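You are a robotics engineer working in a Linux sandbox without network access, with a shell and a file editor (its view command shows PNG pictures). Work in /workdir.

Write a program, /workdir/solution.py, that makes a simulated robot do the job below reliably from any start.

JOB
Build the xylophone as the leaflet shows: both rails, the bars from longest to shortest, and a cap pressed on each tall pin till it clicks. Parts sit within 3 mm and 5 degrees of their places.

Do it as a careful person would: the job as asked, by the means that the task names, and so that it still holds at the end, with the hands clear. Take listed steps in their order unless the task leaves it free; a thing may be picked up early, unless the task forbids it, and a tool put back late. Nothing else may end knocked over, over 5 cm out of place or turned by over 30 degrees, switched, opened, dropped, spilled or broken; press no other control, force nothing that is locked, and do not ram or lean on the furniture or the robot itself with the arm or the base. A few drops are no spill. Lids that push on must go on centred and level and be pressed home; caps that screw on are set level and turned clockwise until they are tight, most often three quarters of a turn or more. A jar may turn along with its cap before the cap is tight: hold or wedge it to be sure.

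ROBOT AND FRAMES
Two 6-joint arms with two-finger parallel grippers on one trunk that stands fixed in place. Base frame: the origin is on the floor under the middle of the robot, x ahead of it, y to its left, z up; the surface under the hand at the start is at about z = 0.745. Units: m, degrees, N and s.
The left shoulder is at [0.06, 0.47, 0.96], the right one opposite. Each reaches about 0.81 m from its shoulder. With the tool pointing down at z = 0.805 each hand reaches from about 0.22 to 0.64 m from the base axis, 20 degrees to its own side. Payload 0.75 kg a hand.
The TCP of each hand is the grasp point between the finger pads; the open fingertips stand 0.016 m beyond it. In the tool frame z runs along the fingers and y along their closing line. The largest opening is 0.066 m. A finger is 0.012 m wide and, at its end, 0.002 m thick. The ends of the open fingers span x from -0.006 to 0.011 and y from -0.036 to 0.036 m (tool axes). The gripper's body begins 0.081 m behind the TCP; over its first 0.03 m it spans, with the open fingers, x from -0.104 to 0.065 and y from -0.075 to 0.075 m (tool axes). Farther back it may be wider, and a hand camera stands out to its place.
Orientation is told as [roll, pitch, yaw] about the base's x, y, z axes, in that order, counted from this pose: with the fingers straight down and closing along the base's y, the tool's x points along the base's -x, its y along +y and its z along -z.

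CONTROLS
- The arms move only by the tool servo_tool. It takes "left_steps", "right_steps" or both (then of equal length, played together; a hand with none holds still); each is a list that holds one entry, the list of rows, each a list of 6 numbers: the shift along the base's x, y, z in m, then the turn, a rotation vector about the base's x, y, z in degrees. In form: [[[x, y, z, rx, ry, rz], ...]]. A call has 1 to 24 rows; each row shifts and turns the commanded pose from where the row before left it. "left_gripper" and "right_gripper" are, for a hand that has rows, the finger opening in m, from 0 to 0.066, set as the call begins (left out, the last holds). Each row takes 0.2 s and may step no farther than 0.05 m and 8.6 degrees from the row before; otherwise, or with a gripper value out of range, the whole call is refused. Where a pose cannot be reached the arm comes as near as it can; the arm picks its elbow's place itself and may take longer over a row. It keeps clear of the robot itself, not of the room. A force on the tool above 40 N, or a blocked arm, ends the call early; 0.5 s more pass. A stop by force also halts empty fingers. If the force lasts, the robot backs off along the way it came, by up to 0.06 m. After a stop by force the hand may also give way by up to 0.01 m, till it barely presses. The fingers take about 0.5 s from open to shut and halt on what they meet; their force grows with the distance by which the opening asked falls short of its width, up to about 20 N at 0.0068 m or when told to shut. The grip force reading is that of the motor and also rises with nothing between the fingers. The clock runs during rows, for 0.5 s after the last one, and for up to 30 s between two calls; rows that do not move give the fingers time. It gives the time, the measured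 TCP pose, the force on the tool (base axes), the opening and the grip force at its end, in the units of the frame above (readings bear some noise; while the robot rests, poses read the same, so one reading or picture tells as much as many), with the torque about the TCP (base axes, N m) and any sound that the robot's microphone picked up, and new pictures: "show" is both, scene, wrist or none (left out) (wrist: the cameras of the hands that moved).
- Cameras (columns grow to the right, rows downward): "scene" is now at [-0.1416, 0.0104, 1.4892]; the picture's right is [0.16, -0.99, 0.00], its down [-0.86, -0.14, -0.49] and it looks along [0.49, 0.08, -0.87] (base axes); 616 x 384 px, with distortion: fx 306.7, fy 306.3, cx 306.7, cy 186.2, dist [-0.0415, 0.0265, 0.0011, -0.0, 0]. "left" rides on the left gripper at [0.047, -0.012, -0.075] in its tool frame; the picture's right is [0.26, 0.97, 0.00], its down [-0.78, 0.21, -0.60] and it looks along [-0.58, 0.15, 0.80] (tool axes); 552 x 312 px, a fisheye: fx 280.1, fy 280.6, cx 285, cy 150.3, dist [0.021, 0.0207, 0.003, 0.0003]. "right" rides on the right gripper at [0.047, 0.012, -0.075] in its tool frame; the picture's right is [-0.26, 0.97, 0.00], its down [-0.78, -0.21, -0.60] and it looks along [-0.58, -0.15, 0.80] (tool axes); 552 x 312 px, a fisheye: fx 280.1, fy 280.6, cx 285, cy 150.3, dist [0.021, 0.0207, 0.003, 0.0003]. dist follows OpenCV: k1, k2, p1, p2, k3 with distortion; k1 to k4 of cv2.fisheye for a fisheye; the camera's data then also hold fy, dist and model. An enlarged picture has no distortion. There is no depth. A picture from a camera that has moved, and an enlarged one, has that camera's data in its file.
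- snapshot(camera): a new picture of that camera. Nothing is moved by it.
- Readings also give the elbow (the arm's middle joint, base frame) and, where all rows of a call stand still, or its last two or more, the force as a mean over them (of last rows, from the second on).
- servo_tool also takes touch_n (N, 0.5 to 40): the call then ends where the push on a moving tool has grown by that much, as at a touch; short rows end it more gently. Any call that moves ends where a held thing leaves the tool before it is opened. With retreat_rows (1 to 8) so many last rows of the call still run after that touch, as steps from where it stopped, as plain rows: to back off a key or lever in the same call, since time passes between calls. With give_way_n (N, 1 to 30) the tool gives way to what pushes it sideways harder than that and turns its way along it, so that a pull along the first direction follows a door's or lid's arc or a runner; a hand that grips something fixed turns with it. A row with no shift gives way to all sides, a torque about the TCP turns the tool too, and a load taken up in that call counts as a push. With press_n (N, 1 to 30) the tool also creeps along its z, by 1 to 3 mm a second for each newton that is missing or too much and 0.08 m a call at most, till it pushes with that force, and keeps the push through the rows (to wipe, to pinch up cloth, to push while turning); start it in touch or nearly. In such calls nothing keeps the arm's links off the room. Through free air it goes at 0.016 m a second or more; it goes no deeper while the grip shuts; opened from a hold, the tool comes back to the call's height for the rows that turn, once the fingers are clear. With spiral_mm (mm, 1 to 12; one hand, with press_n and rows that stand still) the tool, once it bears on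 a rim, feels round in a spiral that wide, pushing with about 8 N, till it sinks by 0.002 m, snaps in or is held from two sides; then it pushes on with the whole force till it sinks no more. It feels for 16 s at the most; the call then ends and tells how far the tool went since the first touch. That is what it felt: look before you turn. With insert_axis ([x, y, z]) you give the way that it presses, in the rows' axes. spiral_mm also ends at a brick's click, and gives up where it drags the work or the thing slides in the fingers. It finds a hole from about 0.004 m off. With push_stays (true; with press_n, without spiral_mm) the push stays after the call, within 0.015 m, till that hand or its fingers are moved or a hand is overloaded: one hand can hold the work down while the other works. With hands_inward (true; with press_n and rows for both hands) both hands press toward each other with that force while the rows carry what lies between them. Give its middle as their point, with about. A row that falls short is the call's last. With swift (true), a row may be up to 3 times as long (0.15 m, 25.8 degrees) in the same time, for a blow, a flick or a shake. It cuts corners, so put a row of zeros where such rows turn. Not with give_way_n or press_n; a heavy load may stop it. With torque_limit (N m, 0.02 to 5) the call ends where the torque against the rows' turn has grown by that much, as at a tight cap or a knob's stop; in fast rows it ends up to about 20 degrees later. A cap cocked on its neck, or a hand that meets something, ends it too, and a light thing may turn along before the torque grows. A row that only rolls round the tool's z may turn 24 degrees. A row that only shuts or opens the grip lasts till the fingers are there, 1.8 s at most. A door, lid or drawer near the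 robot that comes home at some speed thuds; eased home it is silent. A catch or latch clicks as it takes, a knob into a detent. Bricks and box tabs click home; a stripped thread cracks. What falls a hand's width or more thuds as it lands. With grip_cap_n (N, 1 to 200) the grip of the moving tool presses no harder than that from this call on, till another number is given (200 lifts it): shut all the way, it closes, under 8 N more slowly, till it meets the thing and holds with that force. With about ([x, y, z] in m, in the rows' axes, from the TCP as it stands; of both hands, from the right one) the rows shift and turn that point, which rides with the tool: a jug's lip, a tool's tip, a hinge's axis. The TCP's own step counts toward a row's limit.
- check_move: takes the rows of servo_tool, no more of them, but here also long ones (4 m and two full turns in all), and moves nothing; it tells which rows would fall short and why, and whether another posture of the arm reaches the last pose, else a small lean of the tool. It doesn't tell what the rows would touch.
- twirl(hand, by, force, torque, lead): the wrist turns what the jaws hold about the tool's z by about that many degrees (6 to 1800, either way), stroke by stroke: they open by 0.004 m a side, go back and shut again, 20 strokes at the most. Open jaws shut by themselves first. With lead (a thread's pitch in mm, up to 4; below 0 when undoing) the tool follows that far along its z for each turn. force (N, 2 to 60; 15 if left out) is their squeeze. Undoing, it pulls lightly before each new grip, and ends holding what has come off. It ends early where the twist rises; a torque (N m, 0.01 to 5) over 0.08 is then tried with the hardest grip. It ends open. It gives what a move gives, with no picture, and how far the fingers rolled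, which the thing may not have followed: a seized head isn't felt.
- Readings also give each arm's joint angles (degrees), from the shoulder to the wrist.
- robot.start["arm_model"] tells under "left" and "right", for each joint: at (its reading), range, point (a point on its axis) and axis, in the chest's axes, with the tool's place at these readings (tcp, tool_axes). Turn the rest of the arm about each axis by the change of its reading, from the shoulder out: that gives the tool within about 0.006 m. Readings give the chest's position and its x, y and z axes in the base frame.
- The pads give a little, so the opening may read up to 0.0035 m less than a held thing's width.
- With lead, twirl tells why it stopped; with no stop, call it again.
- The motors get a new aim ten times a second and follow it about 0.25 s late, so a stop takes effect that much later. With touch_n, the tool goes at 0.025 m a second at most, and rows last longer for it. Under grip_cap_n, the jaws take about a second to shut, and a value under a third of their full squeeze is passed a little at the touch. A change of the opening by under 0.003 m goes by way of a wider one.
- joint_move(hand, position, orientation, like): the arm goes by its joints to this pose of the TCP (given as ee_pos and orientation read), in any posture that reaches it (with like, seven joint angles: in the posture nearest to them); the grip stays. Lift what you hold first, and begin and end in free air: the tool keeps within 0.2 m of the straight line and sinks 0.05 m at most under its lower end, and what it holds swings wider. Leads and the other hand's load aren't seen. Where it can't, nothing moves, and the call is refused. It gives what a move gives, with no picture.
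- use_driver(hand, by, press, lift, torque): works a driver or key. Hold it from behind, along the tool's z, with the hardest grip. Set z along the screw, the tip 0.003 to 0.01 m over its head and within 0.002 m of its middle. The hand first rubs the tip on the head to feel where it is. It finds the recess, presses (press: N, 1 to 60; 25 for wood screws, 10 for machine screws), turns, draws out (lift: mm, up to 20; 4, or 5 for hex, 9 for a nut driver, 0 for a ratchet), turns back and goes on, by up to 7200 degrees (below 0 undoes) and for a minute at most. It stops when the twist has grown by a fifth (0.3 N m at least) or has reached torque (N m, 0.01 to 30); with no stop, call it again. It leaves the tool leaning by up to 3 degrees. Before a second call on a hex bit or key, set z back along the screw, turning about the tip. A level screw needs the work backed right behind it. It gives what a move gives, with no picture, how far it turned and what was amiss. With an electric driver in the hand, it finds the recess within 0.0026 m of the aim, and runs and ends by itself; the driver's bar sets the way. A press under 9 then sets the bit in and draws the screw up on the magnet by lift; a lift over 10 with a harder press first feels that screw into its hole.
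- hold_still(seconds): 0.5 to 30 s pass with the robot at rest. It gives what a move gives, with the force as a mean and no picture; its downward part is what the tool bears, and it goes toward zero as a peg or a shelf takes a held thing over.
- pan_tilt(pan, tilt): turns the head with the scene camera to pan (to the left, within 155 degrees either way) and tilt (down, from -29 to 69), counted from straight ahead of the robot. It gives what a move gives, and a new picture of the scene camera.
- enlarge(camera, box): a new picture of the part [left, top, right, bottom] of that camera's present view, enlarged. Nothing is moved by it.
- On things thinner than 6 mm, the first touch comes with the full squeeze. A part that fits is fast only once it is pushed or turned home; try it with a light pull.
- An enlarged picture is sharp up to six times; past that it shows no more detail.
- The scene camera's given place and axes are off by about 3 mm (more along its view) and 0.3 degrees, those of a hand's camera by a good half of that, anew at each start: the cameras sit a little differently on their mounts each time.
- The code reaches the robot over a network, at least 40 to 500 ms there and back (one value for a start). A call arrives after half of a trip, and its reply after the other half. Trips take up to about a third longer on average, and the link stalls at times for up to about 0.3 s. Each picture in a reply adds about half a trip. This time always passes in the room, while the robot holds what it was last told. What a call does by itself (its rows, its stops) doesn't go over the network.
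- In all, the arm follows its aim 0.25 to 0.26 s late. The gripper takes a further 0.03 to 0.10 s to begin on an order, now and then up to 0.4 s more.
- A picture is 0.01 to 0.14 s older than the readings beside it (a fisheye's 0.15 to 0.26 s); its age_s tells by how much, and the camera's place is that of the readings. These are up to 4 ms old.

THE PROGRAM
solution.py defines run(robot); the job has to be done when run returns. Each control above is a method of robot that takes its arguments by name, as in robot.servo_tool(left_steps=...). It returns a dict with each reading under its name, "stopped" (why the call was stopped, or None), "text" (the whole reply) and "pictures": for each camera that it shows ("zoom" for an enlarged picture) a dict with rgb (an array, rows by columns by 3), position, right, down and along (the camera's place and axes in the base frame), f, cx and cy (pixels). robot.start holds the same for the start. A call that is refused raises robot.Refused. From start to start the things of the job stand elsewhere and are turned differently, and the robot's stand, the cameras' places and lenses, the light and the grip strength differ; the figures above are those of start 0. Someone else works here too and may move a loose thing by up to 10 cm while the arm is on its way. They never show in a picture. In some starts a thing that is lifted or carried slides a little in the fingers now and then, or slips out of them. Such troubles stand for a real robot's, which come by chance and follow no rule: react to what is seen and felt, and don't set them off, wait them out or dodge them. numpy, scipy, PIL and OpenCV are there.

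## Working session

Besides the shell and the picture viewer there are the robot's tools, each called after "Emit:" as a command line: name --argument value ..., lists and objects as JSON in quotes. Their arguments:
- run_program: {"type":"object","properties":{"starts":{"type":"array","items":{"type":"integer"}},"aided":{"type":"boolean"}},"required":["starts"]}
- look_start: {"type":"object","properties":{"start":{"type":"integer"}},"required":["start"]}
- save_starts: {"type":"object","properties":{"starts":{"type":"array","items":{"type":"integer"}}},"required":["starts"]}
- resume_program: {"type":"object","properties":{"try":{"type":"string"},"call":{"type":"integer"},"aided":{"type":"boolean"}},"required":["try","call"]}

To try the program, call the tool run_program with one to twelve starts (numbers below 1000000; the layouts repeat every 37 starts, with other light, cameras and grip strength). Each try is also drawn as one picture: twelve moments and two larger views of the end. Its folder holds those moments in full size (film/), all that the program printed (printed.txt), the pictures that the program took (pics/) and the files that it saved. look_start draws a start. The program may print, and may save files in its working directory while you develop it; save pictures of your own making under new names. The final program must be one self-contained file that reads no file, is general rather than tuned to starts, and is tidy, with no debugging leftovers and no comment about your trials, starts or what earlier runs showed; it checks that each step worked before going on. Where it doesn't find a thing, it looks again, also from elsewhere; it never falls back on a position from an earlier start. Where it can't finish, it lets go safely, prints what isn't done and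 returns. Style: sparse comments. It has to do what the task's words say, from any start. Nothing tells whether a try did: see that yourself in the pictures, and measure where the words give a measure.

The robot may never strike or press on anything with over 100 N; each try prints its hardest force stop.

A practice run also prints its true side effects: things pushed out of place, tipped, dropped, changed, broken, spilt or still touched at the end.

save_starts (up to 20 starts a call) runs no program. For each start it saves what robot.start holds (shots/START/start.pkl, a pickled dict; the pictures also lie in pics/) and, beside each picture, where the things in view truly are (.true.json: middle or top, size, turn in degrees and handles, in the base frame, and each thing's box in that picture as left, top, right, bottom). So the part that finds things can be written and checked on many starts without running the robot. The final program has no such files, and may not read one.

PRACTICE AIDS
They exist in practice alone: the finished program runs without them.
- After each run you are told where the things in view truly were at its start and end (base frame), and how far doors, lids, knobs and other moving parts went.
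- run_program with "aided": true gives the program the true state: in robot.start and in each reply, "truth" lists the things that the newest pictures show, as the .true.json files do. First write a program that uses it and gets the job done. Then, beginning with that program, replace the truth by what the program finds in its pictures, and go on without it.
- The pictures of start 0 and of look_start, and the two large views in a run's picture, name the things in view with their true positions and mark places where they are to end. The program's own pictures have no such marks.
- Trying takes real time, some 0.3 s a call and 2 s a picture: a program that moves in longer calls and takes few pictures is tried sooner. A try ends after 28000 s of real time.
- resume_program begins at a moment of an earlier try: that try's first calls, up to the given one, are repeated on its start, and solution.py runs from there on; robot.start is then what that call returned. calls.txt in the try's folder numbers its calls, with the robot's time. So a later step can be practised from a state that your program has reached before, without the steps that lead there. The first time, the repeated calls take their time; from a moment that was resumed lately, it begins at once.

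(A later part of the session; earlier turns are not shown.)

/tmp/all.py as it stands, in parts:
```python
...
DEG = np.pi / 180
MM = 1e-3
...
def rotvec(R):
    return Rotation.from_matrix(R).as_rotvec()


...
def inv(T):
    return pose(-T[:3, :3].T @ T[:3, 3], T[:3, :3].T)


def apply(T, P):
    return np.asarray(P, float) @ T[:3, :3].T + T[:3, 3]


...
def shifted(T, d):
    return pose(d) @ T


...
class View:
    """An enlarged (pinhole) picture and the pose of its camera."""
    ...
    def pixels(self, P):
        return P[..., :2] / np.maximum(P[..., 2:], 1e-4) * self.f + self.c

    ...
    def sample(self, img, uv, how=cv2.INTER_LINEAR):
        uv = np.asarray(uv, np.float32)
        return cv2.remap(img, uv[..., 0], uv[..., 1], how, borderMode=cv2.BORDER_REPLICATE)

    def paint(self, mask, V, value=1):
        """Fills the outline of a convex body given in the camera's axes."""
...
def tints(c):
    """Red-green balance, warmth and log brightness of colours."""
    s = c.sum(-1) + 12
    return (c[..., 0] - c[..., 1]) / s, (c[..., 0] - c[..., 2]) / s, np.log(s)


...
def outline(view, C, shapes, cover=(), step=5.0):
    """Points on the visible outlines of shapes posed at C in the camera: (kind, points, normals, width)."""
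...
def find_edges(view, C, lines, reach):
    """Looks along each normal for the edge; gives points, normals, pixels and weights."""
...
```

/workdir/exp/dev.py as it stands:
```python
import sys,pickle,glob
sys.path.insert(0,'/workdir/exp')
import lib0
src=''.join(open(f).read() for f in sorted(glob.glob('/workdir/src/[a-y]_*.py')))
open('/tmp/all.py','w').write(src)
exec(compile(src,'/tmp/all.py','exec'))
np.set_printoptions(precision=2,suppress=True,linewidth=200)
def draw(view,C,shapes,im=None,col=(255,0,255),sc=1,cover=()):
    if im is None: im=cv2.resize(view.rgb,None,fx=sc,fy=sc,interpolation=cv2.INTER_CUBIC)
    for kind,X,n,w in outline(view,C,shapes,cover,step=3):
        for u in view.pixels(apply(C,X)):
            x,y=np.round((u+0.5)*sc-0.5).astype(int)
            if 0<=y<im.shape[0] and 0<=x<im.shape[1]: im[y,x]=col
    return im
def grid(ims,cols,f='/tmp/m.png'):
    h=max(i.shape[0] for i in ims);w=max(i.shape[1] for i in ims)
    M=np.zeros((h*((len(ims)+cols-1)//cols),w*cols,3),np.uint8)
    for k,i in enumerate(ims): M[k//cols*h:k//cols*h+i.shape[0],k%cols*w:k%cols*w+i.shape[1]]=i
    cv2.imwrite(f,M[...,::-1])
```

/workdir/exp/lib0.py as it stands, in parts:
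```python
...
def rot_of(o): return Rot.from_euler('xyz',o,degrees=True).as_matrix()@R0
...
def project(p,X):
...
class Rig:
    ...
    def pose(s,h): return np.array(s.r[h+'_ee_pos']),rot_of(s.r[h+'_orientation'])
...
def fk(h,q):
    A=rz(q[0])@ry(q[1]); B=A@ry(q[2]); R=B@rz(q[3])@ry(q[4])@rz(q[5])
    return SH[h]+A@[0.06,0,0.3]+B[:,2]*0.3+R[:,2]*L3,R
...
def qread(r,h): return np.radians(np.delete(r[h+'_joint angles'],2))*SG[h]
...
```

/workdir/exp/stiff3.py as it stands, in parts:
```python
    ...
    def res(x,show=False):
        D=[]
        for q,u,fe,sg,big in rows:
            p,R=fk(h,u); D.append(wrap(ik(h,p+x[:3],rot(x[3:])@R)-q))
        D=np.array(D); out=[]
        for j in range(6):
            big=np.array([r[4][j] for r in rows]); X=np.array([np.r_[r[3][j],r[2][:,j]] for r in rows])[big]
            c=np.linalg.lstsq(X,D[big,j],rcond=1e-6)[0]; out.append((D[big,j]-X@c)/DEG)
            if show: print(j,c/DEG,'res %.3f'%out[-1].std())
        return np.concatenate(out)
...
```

View /tmp/m.png

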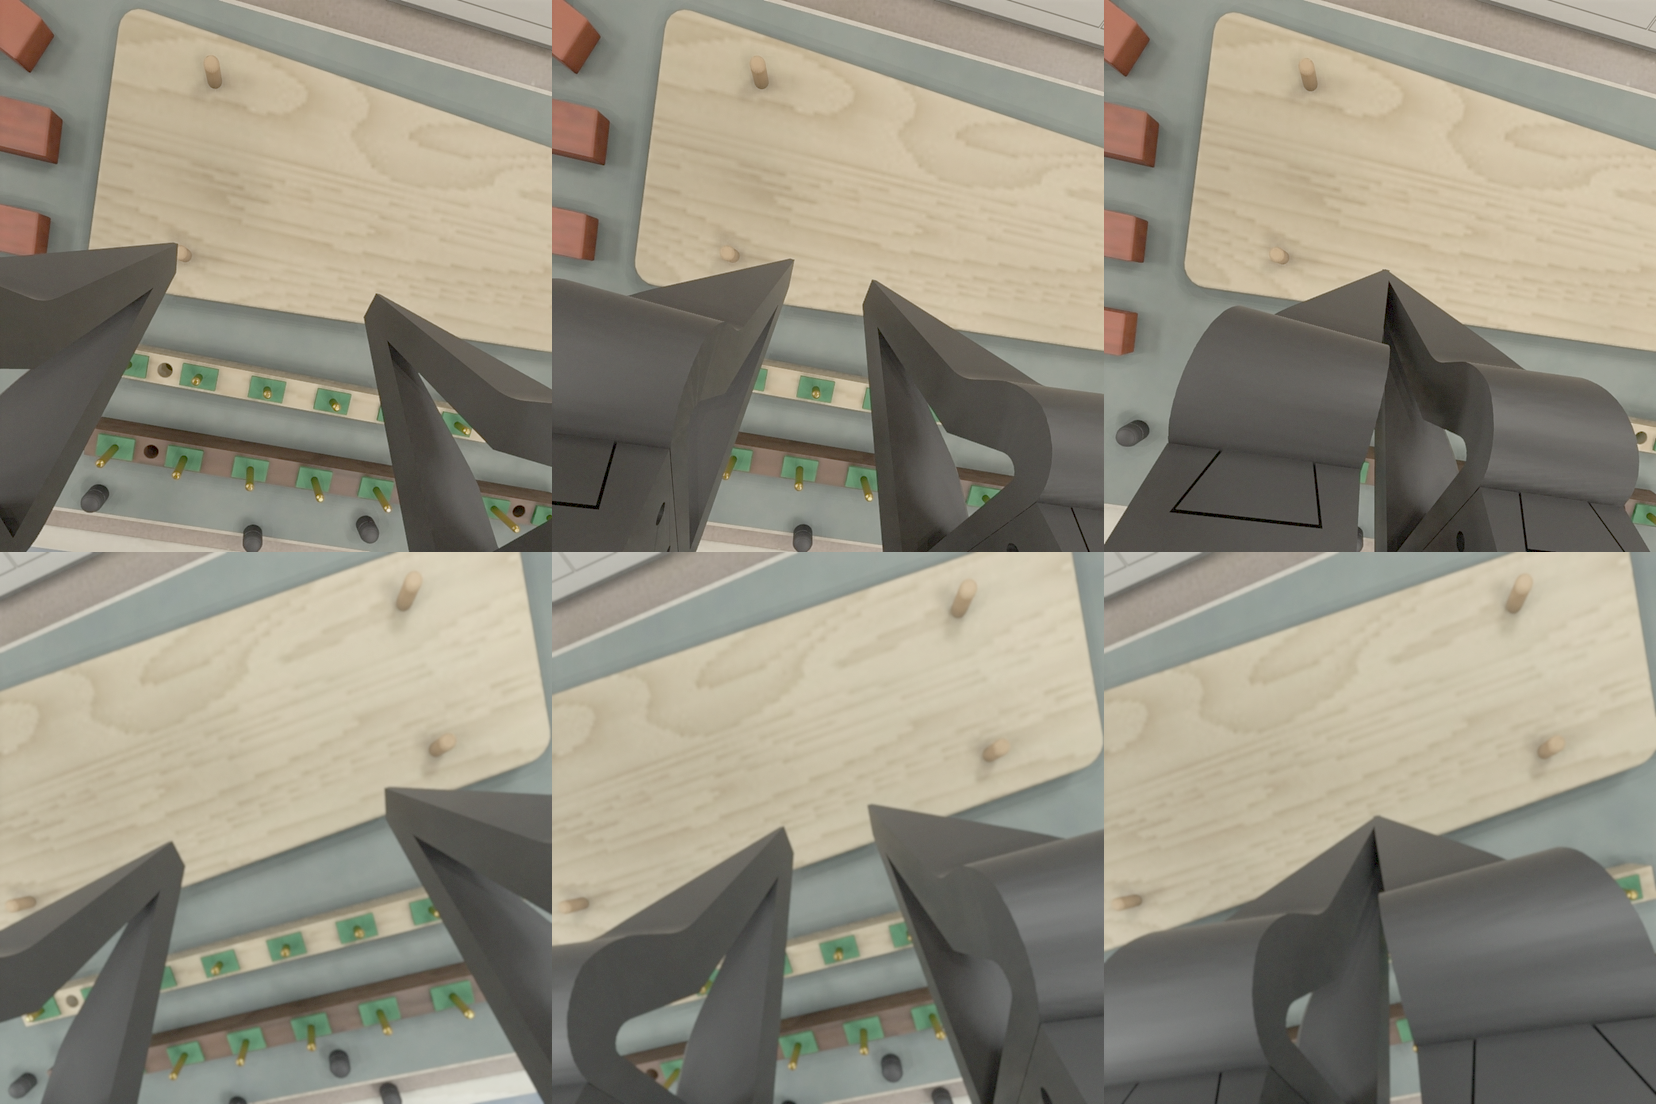

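```bash
cd /workdir && python - <<'E'
exec(open('/workdir/exp/dev.py').read())
from lib0 import fk,ik,rot_of,qread
L=pickle.load(open('runs/011_start0/log.pkl','rb')); h='left'
for t,r in L:
    if t=='all':
        p,R=fk(h,r['qcmd']); Rr=rot_of(r[h+'_orientation']); print((p-r[h+'_ee_pos'])*1000,rotvec(R@Rr.T)/DEG,(r['qcmd']-qread(r,h))/DEG)
L=pickle.load(open('runs/012_start0/log.pkl','rb')); h='right'
prev=None
for t,r in L:
    if r.get('hand')==h:
      if t=='sag':
        p,R=fk(h,r['qcmd']); Rr=rot_of(r[h+'_orientation']); print((p-r[h+'_ee_pos'])*1000,rotvec(R@Rr.T)/DEG,(r['qcmd']-qread(r,h))/DEG,np.round(r['qcmd']/DEG),'out of' in r['text'])
E
```

```text
[3.02 0.68 6.67] [-2.21 -1.82 -0.8 ] [ 0.46 -1.76  1.96  1.36 -2.97 -1.42]
[ 1.6 -6.6 -0.1] [-2.58 -1.47 -0.64] [-0.14 -0.36  1.06  1.26 -3.27 -2.22]
[ 1.9  -6.58  0.97] [-2.62 -1.49 -0.48] [-0.14 -0.36  1.16  1.56 -3.37 -2.32]
[2.4 0.5 9.1] [-2.34 -2.19 -0.86] [ 0.16 -2.16  2.46  1.96 -3.27 -1.82]
[3.04 0.21 8.11] [-2.43 -1.92 -0.73] [ 0.36 -1.96  2.16  1.56 -3.17 -1.62]
[2.94 0.73 8.82] [-2.36 -1.76 -0.68] [ 0.36 -1.96  1.96  1.36 -2.87 -1.42]
[3.1  0.76 7.44] [-2.21 -1.99 -0.47] [ 0.36 -1.76  2.06  1.66 -2.97 -1.82]
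[3.23 0.59 7.56] [-2.46 -1.81 -0.65] [ 0.46 -1.86  1.96  1.36 -3.07 -1.52]
[3.32 1.04 7.38] [-2.23 -1.93 -0.48] [ 0.36 -1.76  1.96  1.66 -2.87 -1.82]
[3.37 1.29 7.81] [-2.38 -1.73 -0.51] [ 0.46 -1.86  1.96  1.26 -2.87 -1.62]
[3.79 0.65 8.24] [-2.4  -2.04 -0.9 ] [ 0.46 -1.96  2.16  1.56 -3.27 -1.42]
[ 1.77 -2.51  6.71] [-2.63 -1.83 -0.77] [ 0.16 -1.66  1.76  1.26 -3.07 -1.82]
[ 2.52 -5.16  6.08] [-2.89 -2.01 -1.04] [-0.04 -1.36  1.46  1.46 -3.37 -1.92]
[ 1.13 -6.61  4.76] [-2.71 -1.8  -0.72] [-0.24 -1.06  1.26  1.36 -2.97 -2.12]
[ 2.1  -6.24  2.94] [-2.45 -1.79 -0.85] [-0.14 -0.76  1.16  1.56 -3.17 -2.12]
[ 2.14 -6.47  0.72] [-2.19 -1.77 -0.97] [-0.24 -0.46  1.26  1.66 -3.17 -2.12]
[ 2.14 -6.19 -0.09] [-2.5  -1.42 -0.7 ] [-0.04 -0.46  1.36  1.26 -3.47 -2.12]
[ 1.4 -7.2 -0.1] [-2.4  -1.49 -1.13] [-0.24 -0.46  1.26  1.36 -3.37 -1.82]
[ 1.33 -6.9   0.3 ] [-2.48 -1.53 -0.88] [-0.14 -0.46  1.26  1.36 -3.37 -2.02]
[ 1.32 -6.99  1.4 ] [-2.54 -1.47 -0.63] [-0.14 -0.46  1.06  1.26 -3.17 -2.12]
[ 3.11 -0.31 -1.17] [-0.88 -1.77 -0.64] [ 0.38 -0.64  1.05 -0.55 -2.33  0.82] [ -4.   9. 101.  12.  70. -90.] False
[ 3.32  2.28 -0.39] [-0.35 -0.06  0.25] [ 0.46  0.54 -0.87 -0.21  0.21  0.43] [ 2. 26. 79. 11. 95. 29.] False
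[-0.99  2.82  4.02] [ 0.63 -0.2  -0.04] [ 0.2  -0.63  0.17  0.52 -0.05  0.06] [23. 19. 99. 25. 77. 53.] False
[-1.11 -2.1   0.96] [-1.37 -1.38  0.43] [ 0.31 -1.33  1.49 -1.15 -1.63  0.62] [ -7.   4. 107. -11.  77. -50.] False
[2.49 4.68 4.25] [ 0.79 -0.34 -0.64] [ 0.08  0.3  -1.45  0.26  0.53  0.43] [ 53.  28.  80. -33.  62.  80.] False
[2.45 1.21 3.49] [ 1.58 -0.34 -0.77] [-0.5  -0.5  -0.04  1.12 -0.62  0.3 ] [ 36.  43.  53. -10.  89. 118.] False
[ 1.23 -0.75  9.29] [-0.22 -1.48 -0.26] [ 0.24 -1.23  0.37 -1.4  -0.38  1.17] [26. 22. 93. -0. 42.  1.] False
[ 0.96  3.83 -0.98] [-0.4  -0.16  0.38] [ 0.64  0.44 -0.79 -0.3   0.15  0.52] [29. 28. 86. 11. 97. 19.] False
[ 0.84 -0.55  3.06] [ 0.77 -0.74 -0.2 ] [-0.4  -0.25  0.06  0.87  0.18 -0.59] [-22.  27.  87.  33.  79.  63.] False
[-0.06  1.5   3.59] [ 2.07 -0.78 -0.26] [-0.33 -2.95  4.79  1.11 -3.62  0.19] [ 36.  52.  34.  -0.  95. 155.] False
[-1.09 -2.77  3.91] [-0.61 -0.96  0.25] [-0.08 -1.11  0.77 -0.73 -0.64 -0.05] [ 4. 13. 96.  0. 73.  5.] False
[-1.48 -1.99  0.75] [-0.24 -2.38  0.17] [-0.17 -1.85  2.14 -0.31 -2.65 -0.1 ] [   2.    2.  117.   -1.   61. -124.] False
[0.73 2.77 1.76] [0.45 0.07 0.1 ] [ 0.14  0.16 -0.42  0.42  0.41  0.17] [ 2. 31. 71. 24. 99. 49.] False
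[-2.89  0.21  4.36] [ 0.01 -2.19  0.76] [ 1.01 -1.79  1.69 -1.36 -1.5   0.72] [ 40.  13.  94.  -5.  78. -45.] False
[ 2.55 -0.58  4.38] [ 2.17 -0.65 -0.56] [-0.66 -1.66  2.27  1.24 -2.31 -0.  ] [ 37.  43.  45.   0.  92. 155.] False
[-0.05 -2.62 10.82] [-0.04 -1.73  0.39] [ 0.11 -2.09  1.33 -0.95 -0.7  -0.  ] [ 32.  38.  60.  -7. 100. -22.] False
[3.12 0.07 3.54] [ 0.   -0.8  -0.75] [-0.03  0.19 -1.06 -0.31  0.21  0.73] [30. 50. 39.  3. 97. 23.] False
[-2.03 -0.54 10.2 ] [ 0.14 -1.51  1.13] [ 0.61 -2.01  1.46 -1.08 -0.68 -0.37] [ 44.  42.  52.  -5. 110. -13.] False
[-1.75 -3.4   6.29] [-0.59 -2.76  0.85] [-0.29 -2.12  2.61 -2.27 -3.08  1.8 ] [   3.   11.  105.  -39.   48. -105.] False
[-1.36  1.94 -3.04] [ 0.2   0.47 -0.57] [0.24 0.28 0.08 0.2  0.29 0.74] [ 16.  15. 105. -22.  49.  63.] False
[0.51 2.59 1.28] [-0.08 -1.27  0.95] [ 0.69 -0.53  0.5  -0.95 -0.96  0.15] [ 40.  29.  73. -10.  96. -29.] False
[-1.53 -1.54  0.9 ] [-0.16 -0.21 -0.37] [-0.2  -0.63  0.54 -0.2  -0.22  0.28] [  2.   8. 105.   6.  84.  17.] False
```

```bash
cd /workdir && sed -i 's/rot(x\[3:\])@R/R@rot(x[3:])/' exp/stiff3.py && python exp/stiff3.py; python - <<'E'
import pickle
for s in(0,5):
    d=pickle.load(open(f'/workdir/shots/{s}/start.pkl','rb')); print(d['left_orientation'],d['right_orientation'],d['left_ee_pos'])
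E
```

```text
0 left [-0.16  0.73  9.92] [ 1.26 -0.61  0.15]
0 [0.24 0.   0.   0.   0.  ] res 0.079
1 [ 0.66 -0.68 -0.72 -0.12 -0.08] res 0.113
2 [ 0.48  0.   -0.49  0.05  0.1 ] res 0.203
3 [ 0.14  0.    0.   -0.79 -0.08] res 0.132
4 [ 0.09 -0.    0.   -0.75 -0.17] res 0.233
5 [0.33 0.   0.   0.   0.83] res 0.155
0 right [2.33 0.51 6.76] [-0.91 -0.89  0.05]
0 [0.2 0.  0.  0.  0. ] res 0.134
1 [ 0.71 -1.07 -0.32 -0.22  0.17] res 0.138
2 [ 0.58  0.   -0.73  0.04 -0.16] res 0.177
3 [ 0.11  0.    0.   -0.71 -0.  ] res 0.103
4 [ 0.12  0.    0.   -0.47  0.2 ] res 0.130
5 [ 0.46  0.    0.   -0.   -1.12] res 0.159
5 left [ 0.65 -0.08 12.15] [ 1.08 -0.89  0.06]
0 [0.27 0.   0.   0.   0.  ] res 0.140
1 [ 0.7  -0.84 -0.68 -0.16  0.02] res 0.175
2 [ 0.45  0.   -0.43 -0.58  0.14] res 0.253
3 [ 0.07  0.    0.   -0.81 -0.11] res 0.112
4 [ 0.01  0.    0.    0.09 -0.22] res 0.176
5 [ 0.35  0.    0.    0.   -0.67] res 0.194
5 right [2.25 2.2  6.51] [-0.61 -0.84  0.02]
0 [0.23 0.   0.   0.   0.  ] res 0.112
1 [ 0.74 -1.44  0.1   0.41  0.22] res 0.142
2 [ 0.55 -0.   -0.87 -0.55 -0.17] res 0.183
3 [ 0.16  0.    0.   -0.3  -0.06] res 0.182
4 [0.12 0.   0.   0.19 0.28] res 0.229
5 [0.41 0.   0.   0.   0.63] res 0.181
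[1.1, 0.6, -0.2] [-0.8, 0.9, 0.3] [0.2781, 0.0803, 1.0765]
[1.0, 0.8, -0.2] [-0.7, 0.9, 0.1] [0.3457, 0.0724, 1.0067]
```

```bash
cd /workdir && cat > exp/fing.py <<'E'
exec(open('/workdir/exp/dev.py').read())
from lib0 import rot_of
V=[]
for s in(0,5):
    L=pickle.load(open(f'runs/012_start{s}/log.pkl','rb'))
    for k,(t,r) in enumerate(L):
        if t=='g' and 'hand' in r: h=r['hand']
        if t=='g': last=r
        if t in('fw','fn'):
            v=View(r['pictures']['zoom']); T=pose(last[h+'_ee_pos'],rot_of(last[h+'_orientation'])); v.T=inv(T)@v.told; v.hand=h; v.gap=last[h+'_grip_width']; v.tag=t; v.s=s; V.append(v)
g=lambda a:(255*(a/255.)**0.5).astype(np.uint8)
if __name__=='__main__':
    ims=[]
    for v in V:
        if v.tag=='fw' and v.gap>.06:
            sg=1 if v.hand=='left' else -1
            x,z=np.meshgrid(np.arange(45,-45,-.2),np.arange(25,-85,-.2))
            uv=v.project(np.stack([x*MM,np.full_like(x,sg*v.gap/2),z*MM],-1)); im=g(v.sample(v.rgb,uv)).copy()
            for a in range(-40,45,10): im[:,int((45-a)*5)]=(255,0,0) if a==0 else (0,0,255)
            for a in range(-80,25,10): im[int((25-a)*5)]=(255,0,0) if a==0 else (0,0,255)
            ims.append(im); print(v.hand,v.gap,v.T[:3,3]*1000)
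    grid(ims,4)
E
python exp/fing.py
```

```text
left 0.0657 [ 47.89 -12.46 -76.75]
right 0.0659 [ 47.2   12.51 -75.34]
left 0.0661 [ 47.44 -12.44 -76.58]
right 0.0658 [ 47.64  12.47 -75.61]
```

View /tmp/m.png

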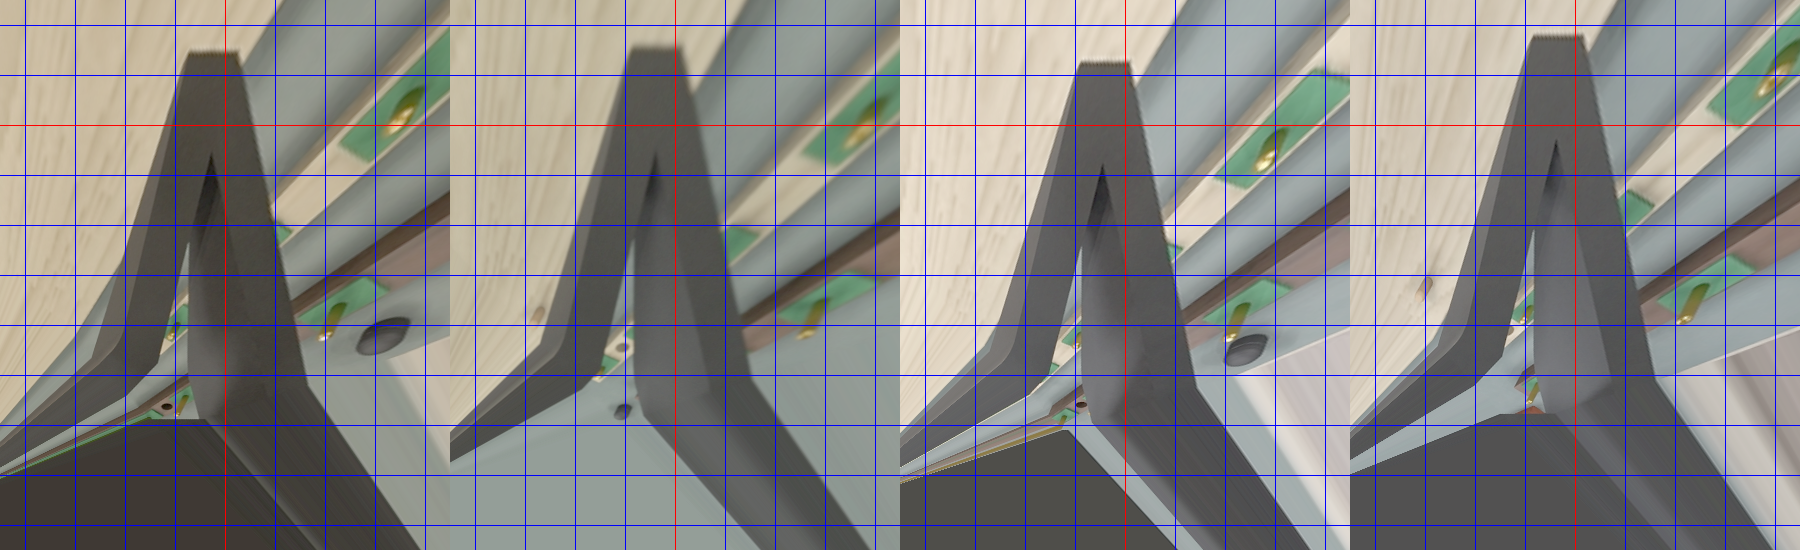

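```bash
cd /workdir && cat > exp/fing2.py <<'E'
__name__='x'
exec(open('/workdir/exp/fing.py').read())
from scipy.optimize import least_squares
def pieces(p):
    tip,tx0,tx1,th,bx1,by1,bx0,by0,cx,cz,cr,cy0,cy1,px,pz,py=p
    blade=[(tx0,0,tip),(tx1,0,tip),(tx0,th,tip),(tx1,th,tip),(bx1,0,-45),(bx1,by1,-45),(bx0,0,-52),(bx0,by0,-52)]
    a=np.linspace(0,2*np.pi,20,endpoint=False)
    kn=[(cx+cr*np.cos(t),y,cz+cr*np.sin(t)) for t in a for y in(cy0,cy1)]
    root=[(bx1,0,-45),(bx1,by1,-45),(bx0,0,-52),(bx0,by0,-52)]+[(x,y,z) for x,z in((px,pz),(-16,-81)) for y in(0,py)]
    return [np.array(b)*MM for b in(blade,kn,root)]
p0=np.array([15.5,-2,8,1,22.5,22,-16,22,22,-55,10,0,22,25,-75,22.])
keys=sorted({(v.s,v.hand) for v in V})
def shapes(p,gap): return [('black',(P+[0,gap/2,0])*[1,s,1]) for s in(1,-1) for P in pieces(p)]
from scipy.ndimage import distance_transform_edt as edt
for v in V:
    rg,warm,lum=tints(v.img); m=((v.img.mean(2)<(62 if v.s==0 else 70))).astype(np.uint8)
    n,lab,st,_=cv2.connectedComponentsWithStats(cv2.morphologyEx(m,cv2.MORPH_OPEN,np.ones((3,3)))); m=(st[:,4]>8000)[lab]&(lab>0)
    v.m=m
def render(v,p,d):
    C=inv(shifted(v.T,d*MM)); k=np.zeros((v.h,v.w),np.uint8)
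    for _,P in shapes(p,v.gap): v.paint(k,apply(C,P))
    return k
def edgepts(v,p,d):
    C=inv(shifted(v.T,d*MM)); k=render(v,p,d); out=[]
    S=shapes(p,v.gap)
    for i,(kind,P) in enumerate(S):
        o=outline(v,C,[(kind,P)],cover=[apply(C,Q) for j,(_,Q) in enumerate(S) if j!=i],step=4)
        if o:
            X,n,uv,w=find_edges(v,C,o,R_); out.append((i,X,n,uv,w))
    return out
x=np.r_[p0,np.zeros(12)]
for R_ in(20,20,12,8,5,3,3):
    E=[(v,keys.index((v.s,v.hand)),edgepts(v,x[:16],x[16+3*keys.index((v.s,v.hand)):][:3])) for v in V]
    # support-function residual: extreme of the projected piece along each normal
    def res(x):
        out=[]
        for v,c,es in E:
            C=inv(shifted(v.T,x[16+3*c:19+3*c]*MM)); S=shapes(x[:16],v.gap)
            for i,X,n,uv,w in es:
                P=apply(C,S[i][1]); P=P[P[:,2]>.012]; U=v.pixels(P); hull=cv2.convexHull(U.astype(np.float32),returnPoints=False)[:,0]; a=U[hull]; d=np.roll(a,-1,0)-a; N=d[:,::-1]*[1,-1]/(np.linalg.norm(d,axis=1)[:,None]+1e-9); N*=np.sign(((a-U.mean(0))*N).sum(1))[:,None]
                out.append(((uv@N.T-(a*N).sum(1)).max(1))*np.sqrt(w))
        return np.r_[np.concatenate(out),(x[:16]-p0)/5,x[16:]*2]
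    r=least_squares(res,x,loss='cauchy',f_scale=max(R_/4,.7),diff_step=None,max_nfev=8); x=r.x; print(R_,np.median(np.abs(r.fun)).round(2),x[:16],x[16:])
ims=[]
for v in V[:10:2]+V[10:20:3]:
    c=keys.index((v.s,v.hand)); k=render(v,x[:16],x[16+3*c:19+3*c]); im=g(v.rgb).copy(); im[cv2.morphologyEx(k,cv2.MORPH_GRADIENT,np.ones((2,2)))>0]=(255,0,255); ims.append(im[150:])
grid(ims,3)
E
time python exp/fing2.py
```

```text
20 1.39 [ 13.82  -1.67   8.6    0.42  21.1   25.02 -11.33  22.    18.42 -53.97  11.06  -1.94  22.97  26.87 -75.2   29.54] [ 0.74  0.27 -0.47 -1.47 -1.85  0.99 -1.04 -0.05  1.28 -0.81 -1.26 -1.59]
20 1.38 [ 13.24  -1.78   8.58   0.35  21.11  24.33 -10.58  22.    17.59 -53.99  10.82  -1.9   23.67  25.82 -75.39  30.05] [ 0.76  0.26 -1.15 -1.83 -2.1   1.17 -1.04 -0.06  0.61 -0.89 -1.38 -2.09]
12 1.19 [ 14.38  -2.78   7.59   0.73  20.38  24.8  -11.35  22.    17.15 -53.44  10.7   -1.93  23.49  18.53 -73.08  31.94] [-0.11  0.16 -0.13 -2.72 -2.04  2.34 -1.9  -0.11  1.68 -1.77 -1.34 -0.87]
8 0.95 [ 15.05  -2.42   7.89   1.09  20.9   25.13 -10.49  22.    18.1  -53.31  10.54  -1.86  23.35  18.32 -73.39  31.65] [ 0.32  0.08  0.44 -2.23 -1.95  2.84 -1.44 -0.18  2.27 -1.22 -1.29 -0.47]
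5 0.77 [ 14.81  -3.06   7.16   1.35  20.13  25.16 -10.75  22.    17.65 -53.89  10.5   -1.77  23.37  17.19 -73.97  32.48] [-0.26 -0.01  0.01 -2.81 -1.85  2.41 -2.01 -0.25  1.87 -1.76 -1.26 -1.  ]
3 0.54 [ 15.65  -2.9    7.26   1.51  20.41  25.61 -10.56  22.    17.69 -53.1   10.57  -1.71  23.48  16.83 -74.6   32.41] [-0.08 -0.06  0.69 -2.63 -1.79  3.14 -1.82 -0.31  2.58 -1.55 -1.27 -0.36]
3 0.53 [ 15.83  -2.85   7.34   1.5   20.51  25.71 -10.5   22.    17.68 -52.86  10.61  -1.71  23.53  16.99 -74.58  32.55] [ 0.   -0.07  0.84 -2.56 -1.78  3.32 -1.74 -0.31  2.75 -1.46 -1.26 -0.21]
real	0m54.872s
user	0m58.515s
sys	0m0.378s
```

View /tmp/m.png

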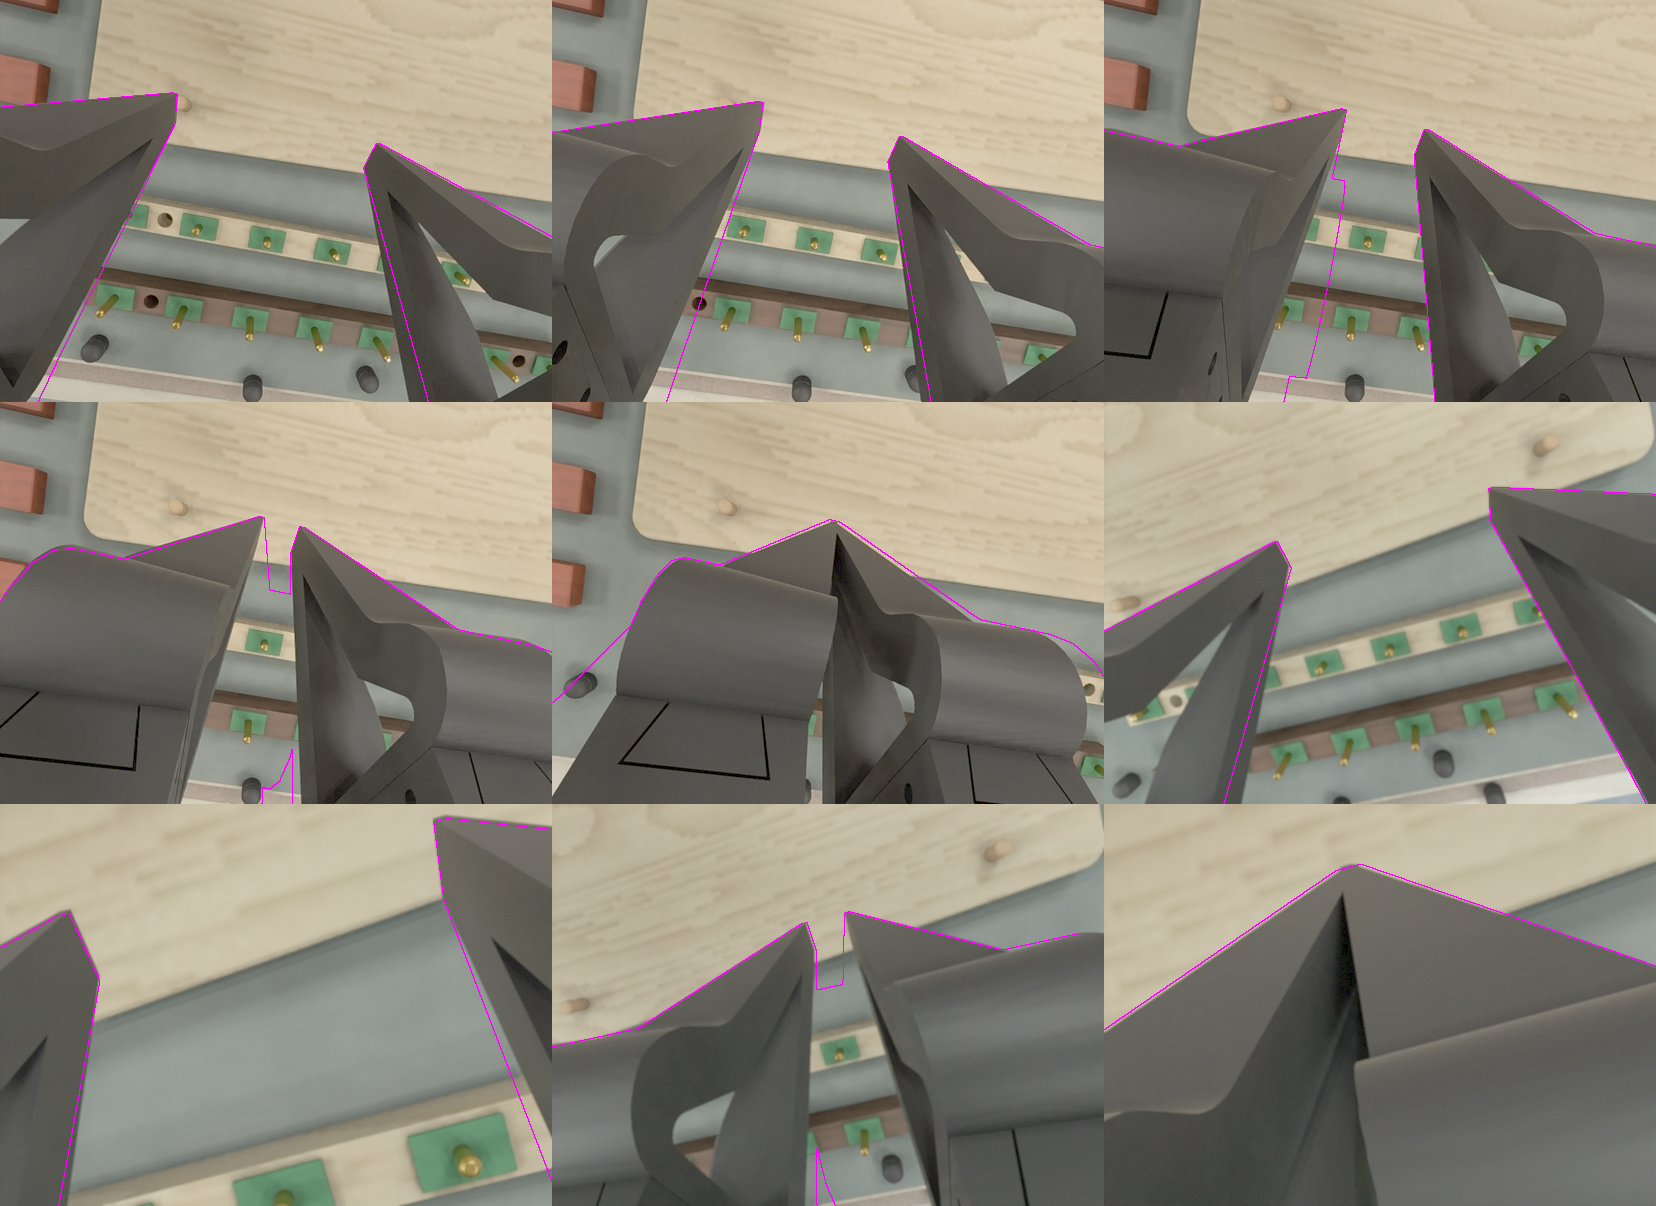

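```bash
cd /workdir && python - <<'E'
s=open('exp/fing2.py').read()
s=s.replace("cy0,cy1,px,pz,py=p","cy0,cy1,i1,i0,ti=p").replace("blade=[(tx0,0,tip),(tx1,0,tip),(tx0,th,tip),(tx1,th,tip),(bx1,0,-45),(bx1,by1,-45),(bx0,0,-52),(bx0,by0,-52)]","blade=[(tx0,ti,tip),(tx1,ti,tip),(tx0,th,tip),(tx1,th,tip),(bx1,i1,-45),(bx1,by1,-45),(bx0,i0,-52),(bx0,by0,-52)]")
s=s.replace("root=[(bx1,0,-45),(bx1,by1,-45),(bx0,0,-52),(bx0,by0,-52)]+[(x,y,z) for x,z in((px,pz),(-16,-81)) for y in(0,py)]","root=[(x,y,z) for x,z in((cx+cr*.7,cz-cr*.7),(cx-cr*.7,cz+cr*.7),(bx0,-52),(8,-80),(-16,-80)) for y in(max(cy0,i0)+.3,cy1)]")
s=s.replace("p0=np.array([15.5,-2,8,1,22.5,22,-16,22,22,-55,10,0,22,25,-75,22.])","p0=np.array([15.5,-2.5,7.5,1.5,20.5,25,-13,22,18,-53,10.5,2,24,2,2,0.])").replace("(20,20,12,8,5,3,3)","(20,12,8,5,3,3,2)").replace("max_nfev=8","max_nfev=10")
open('exp/fing2.py','w').write(s)
E
time python exp/fing2.py
```

```text
20 0.99 [ 14.09  -0.94   9.21   0.95  21.83  25.19 -19.96  22.    18.26 -52.64  10.36   1.56  24.75   4.23   4.76  -0.01] [ 1.99 -0.17 -1.41 -0.63 -1.71  1.01  0.18 -0.44  0.42  0.33 -0.95 -2.22]
12 0.8 [ 13.68  -1.86   7.99   1.37  20.52  25.26 -24.86  22.    17.34 -52.89  10.1    1.93  24.87   4.8    6.17  -0.11] [ 0.95 -0.33 -1.97 -1.97 -1.76  1.23 -0.95 -0.57  0.16 -0.85 -0.89 -2.46]
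8 0.74 [ 14.91  -0.8    9.     1.56  21.84  25.7  -24.78  22.    17.89 -51.44  10.39   2.2   25.01   5.24   6.51  -0.12] [ 2.04 -0.36 -0.77 -0.94 -1.74  2.56  0.16 -0.59  1.29  0.21 -0.86 -1.25]
5 0.66 [ 15.96  -1.     8.77   1.86  21.93  26.08 -25.34  22.    17.95 -50.66  10.36   2.3   24.88   4.98   6.64  -0.1 ] [ 1.9  -0.38  0.21 -1.05 -1.72  3.58  0.06 -0.61  2.26  0.06 -0.84 -0.23]
3 0.58 [ 16.25  -0.99   8.75   1.93  21.91  26.29 -25.55  22.    17.9  -50.38  10.39   2.32  24.89   5.08   6.7   -0.1 ] [ 1.89 -0.38  0.47 -1.07 -1.71  3.86  0.05 -0.61  2.54 -0.01 -0.82  0.03]
3 0.57 [ 16.47  -1.03   8.71   1.93  21.94  26.35 -25.71  22.    17.84 -50.17  10.4    2.32  24.91   5.07   6.74  -0.1 ] [ 1.86 -0.38  0.67 -1.09 -1.7   4.05  0.03 -0.62  2.74 -0.06 -0.81  0.25]
2 0.53 [ 16.25  -0.99   8.74   1.98  21.93  26.27 -25.64  22.    17.89 -50.39  10.41   2.32  24.91   5.06   6.73  -0.1 ] [ 1.9  -0.38  0.45 -1.05 -1.7   3.83  0.07 -0.62  2.52 -0.04 -0.8   0.08]
real	1m15.196s
user	1m18.866s
sys	0m0.335s
```

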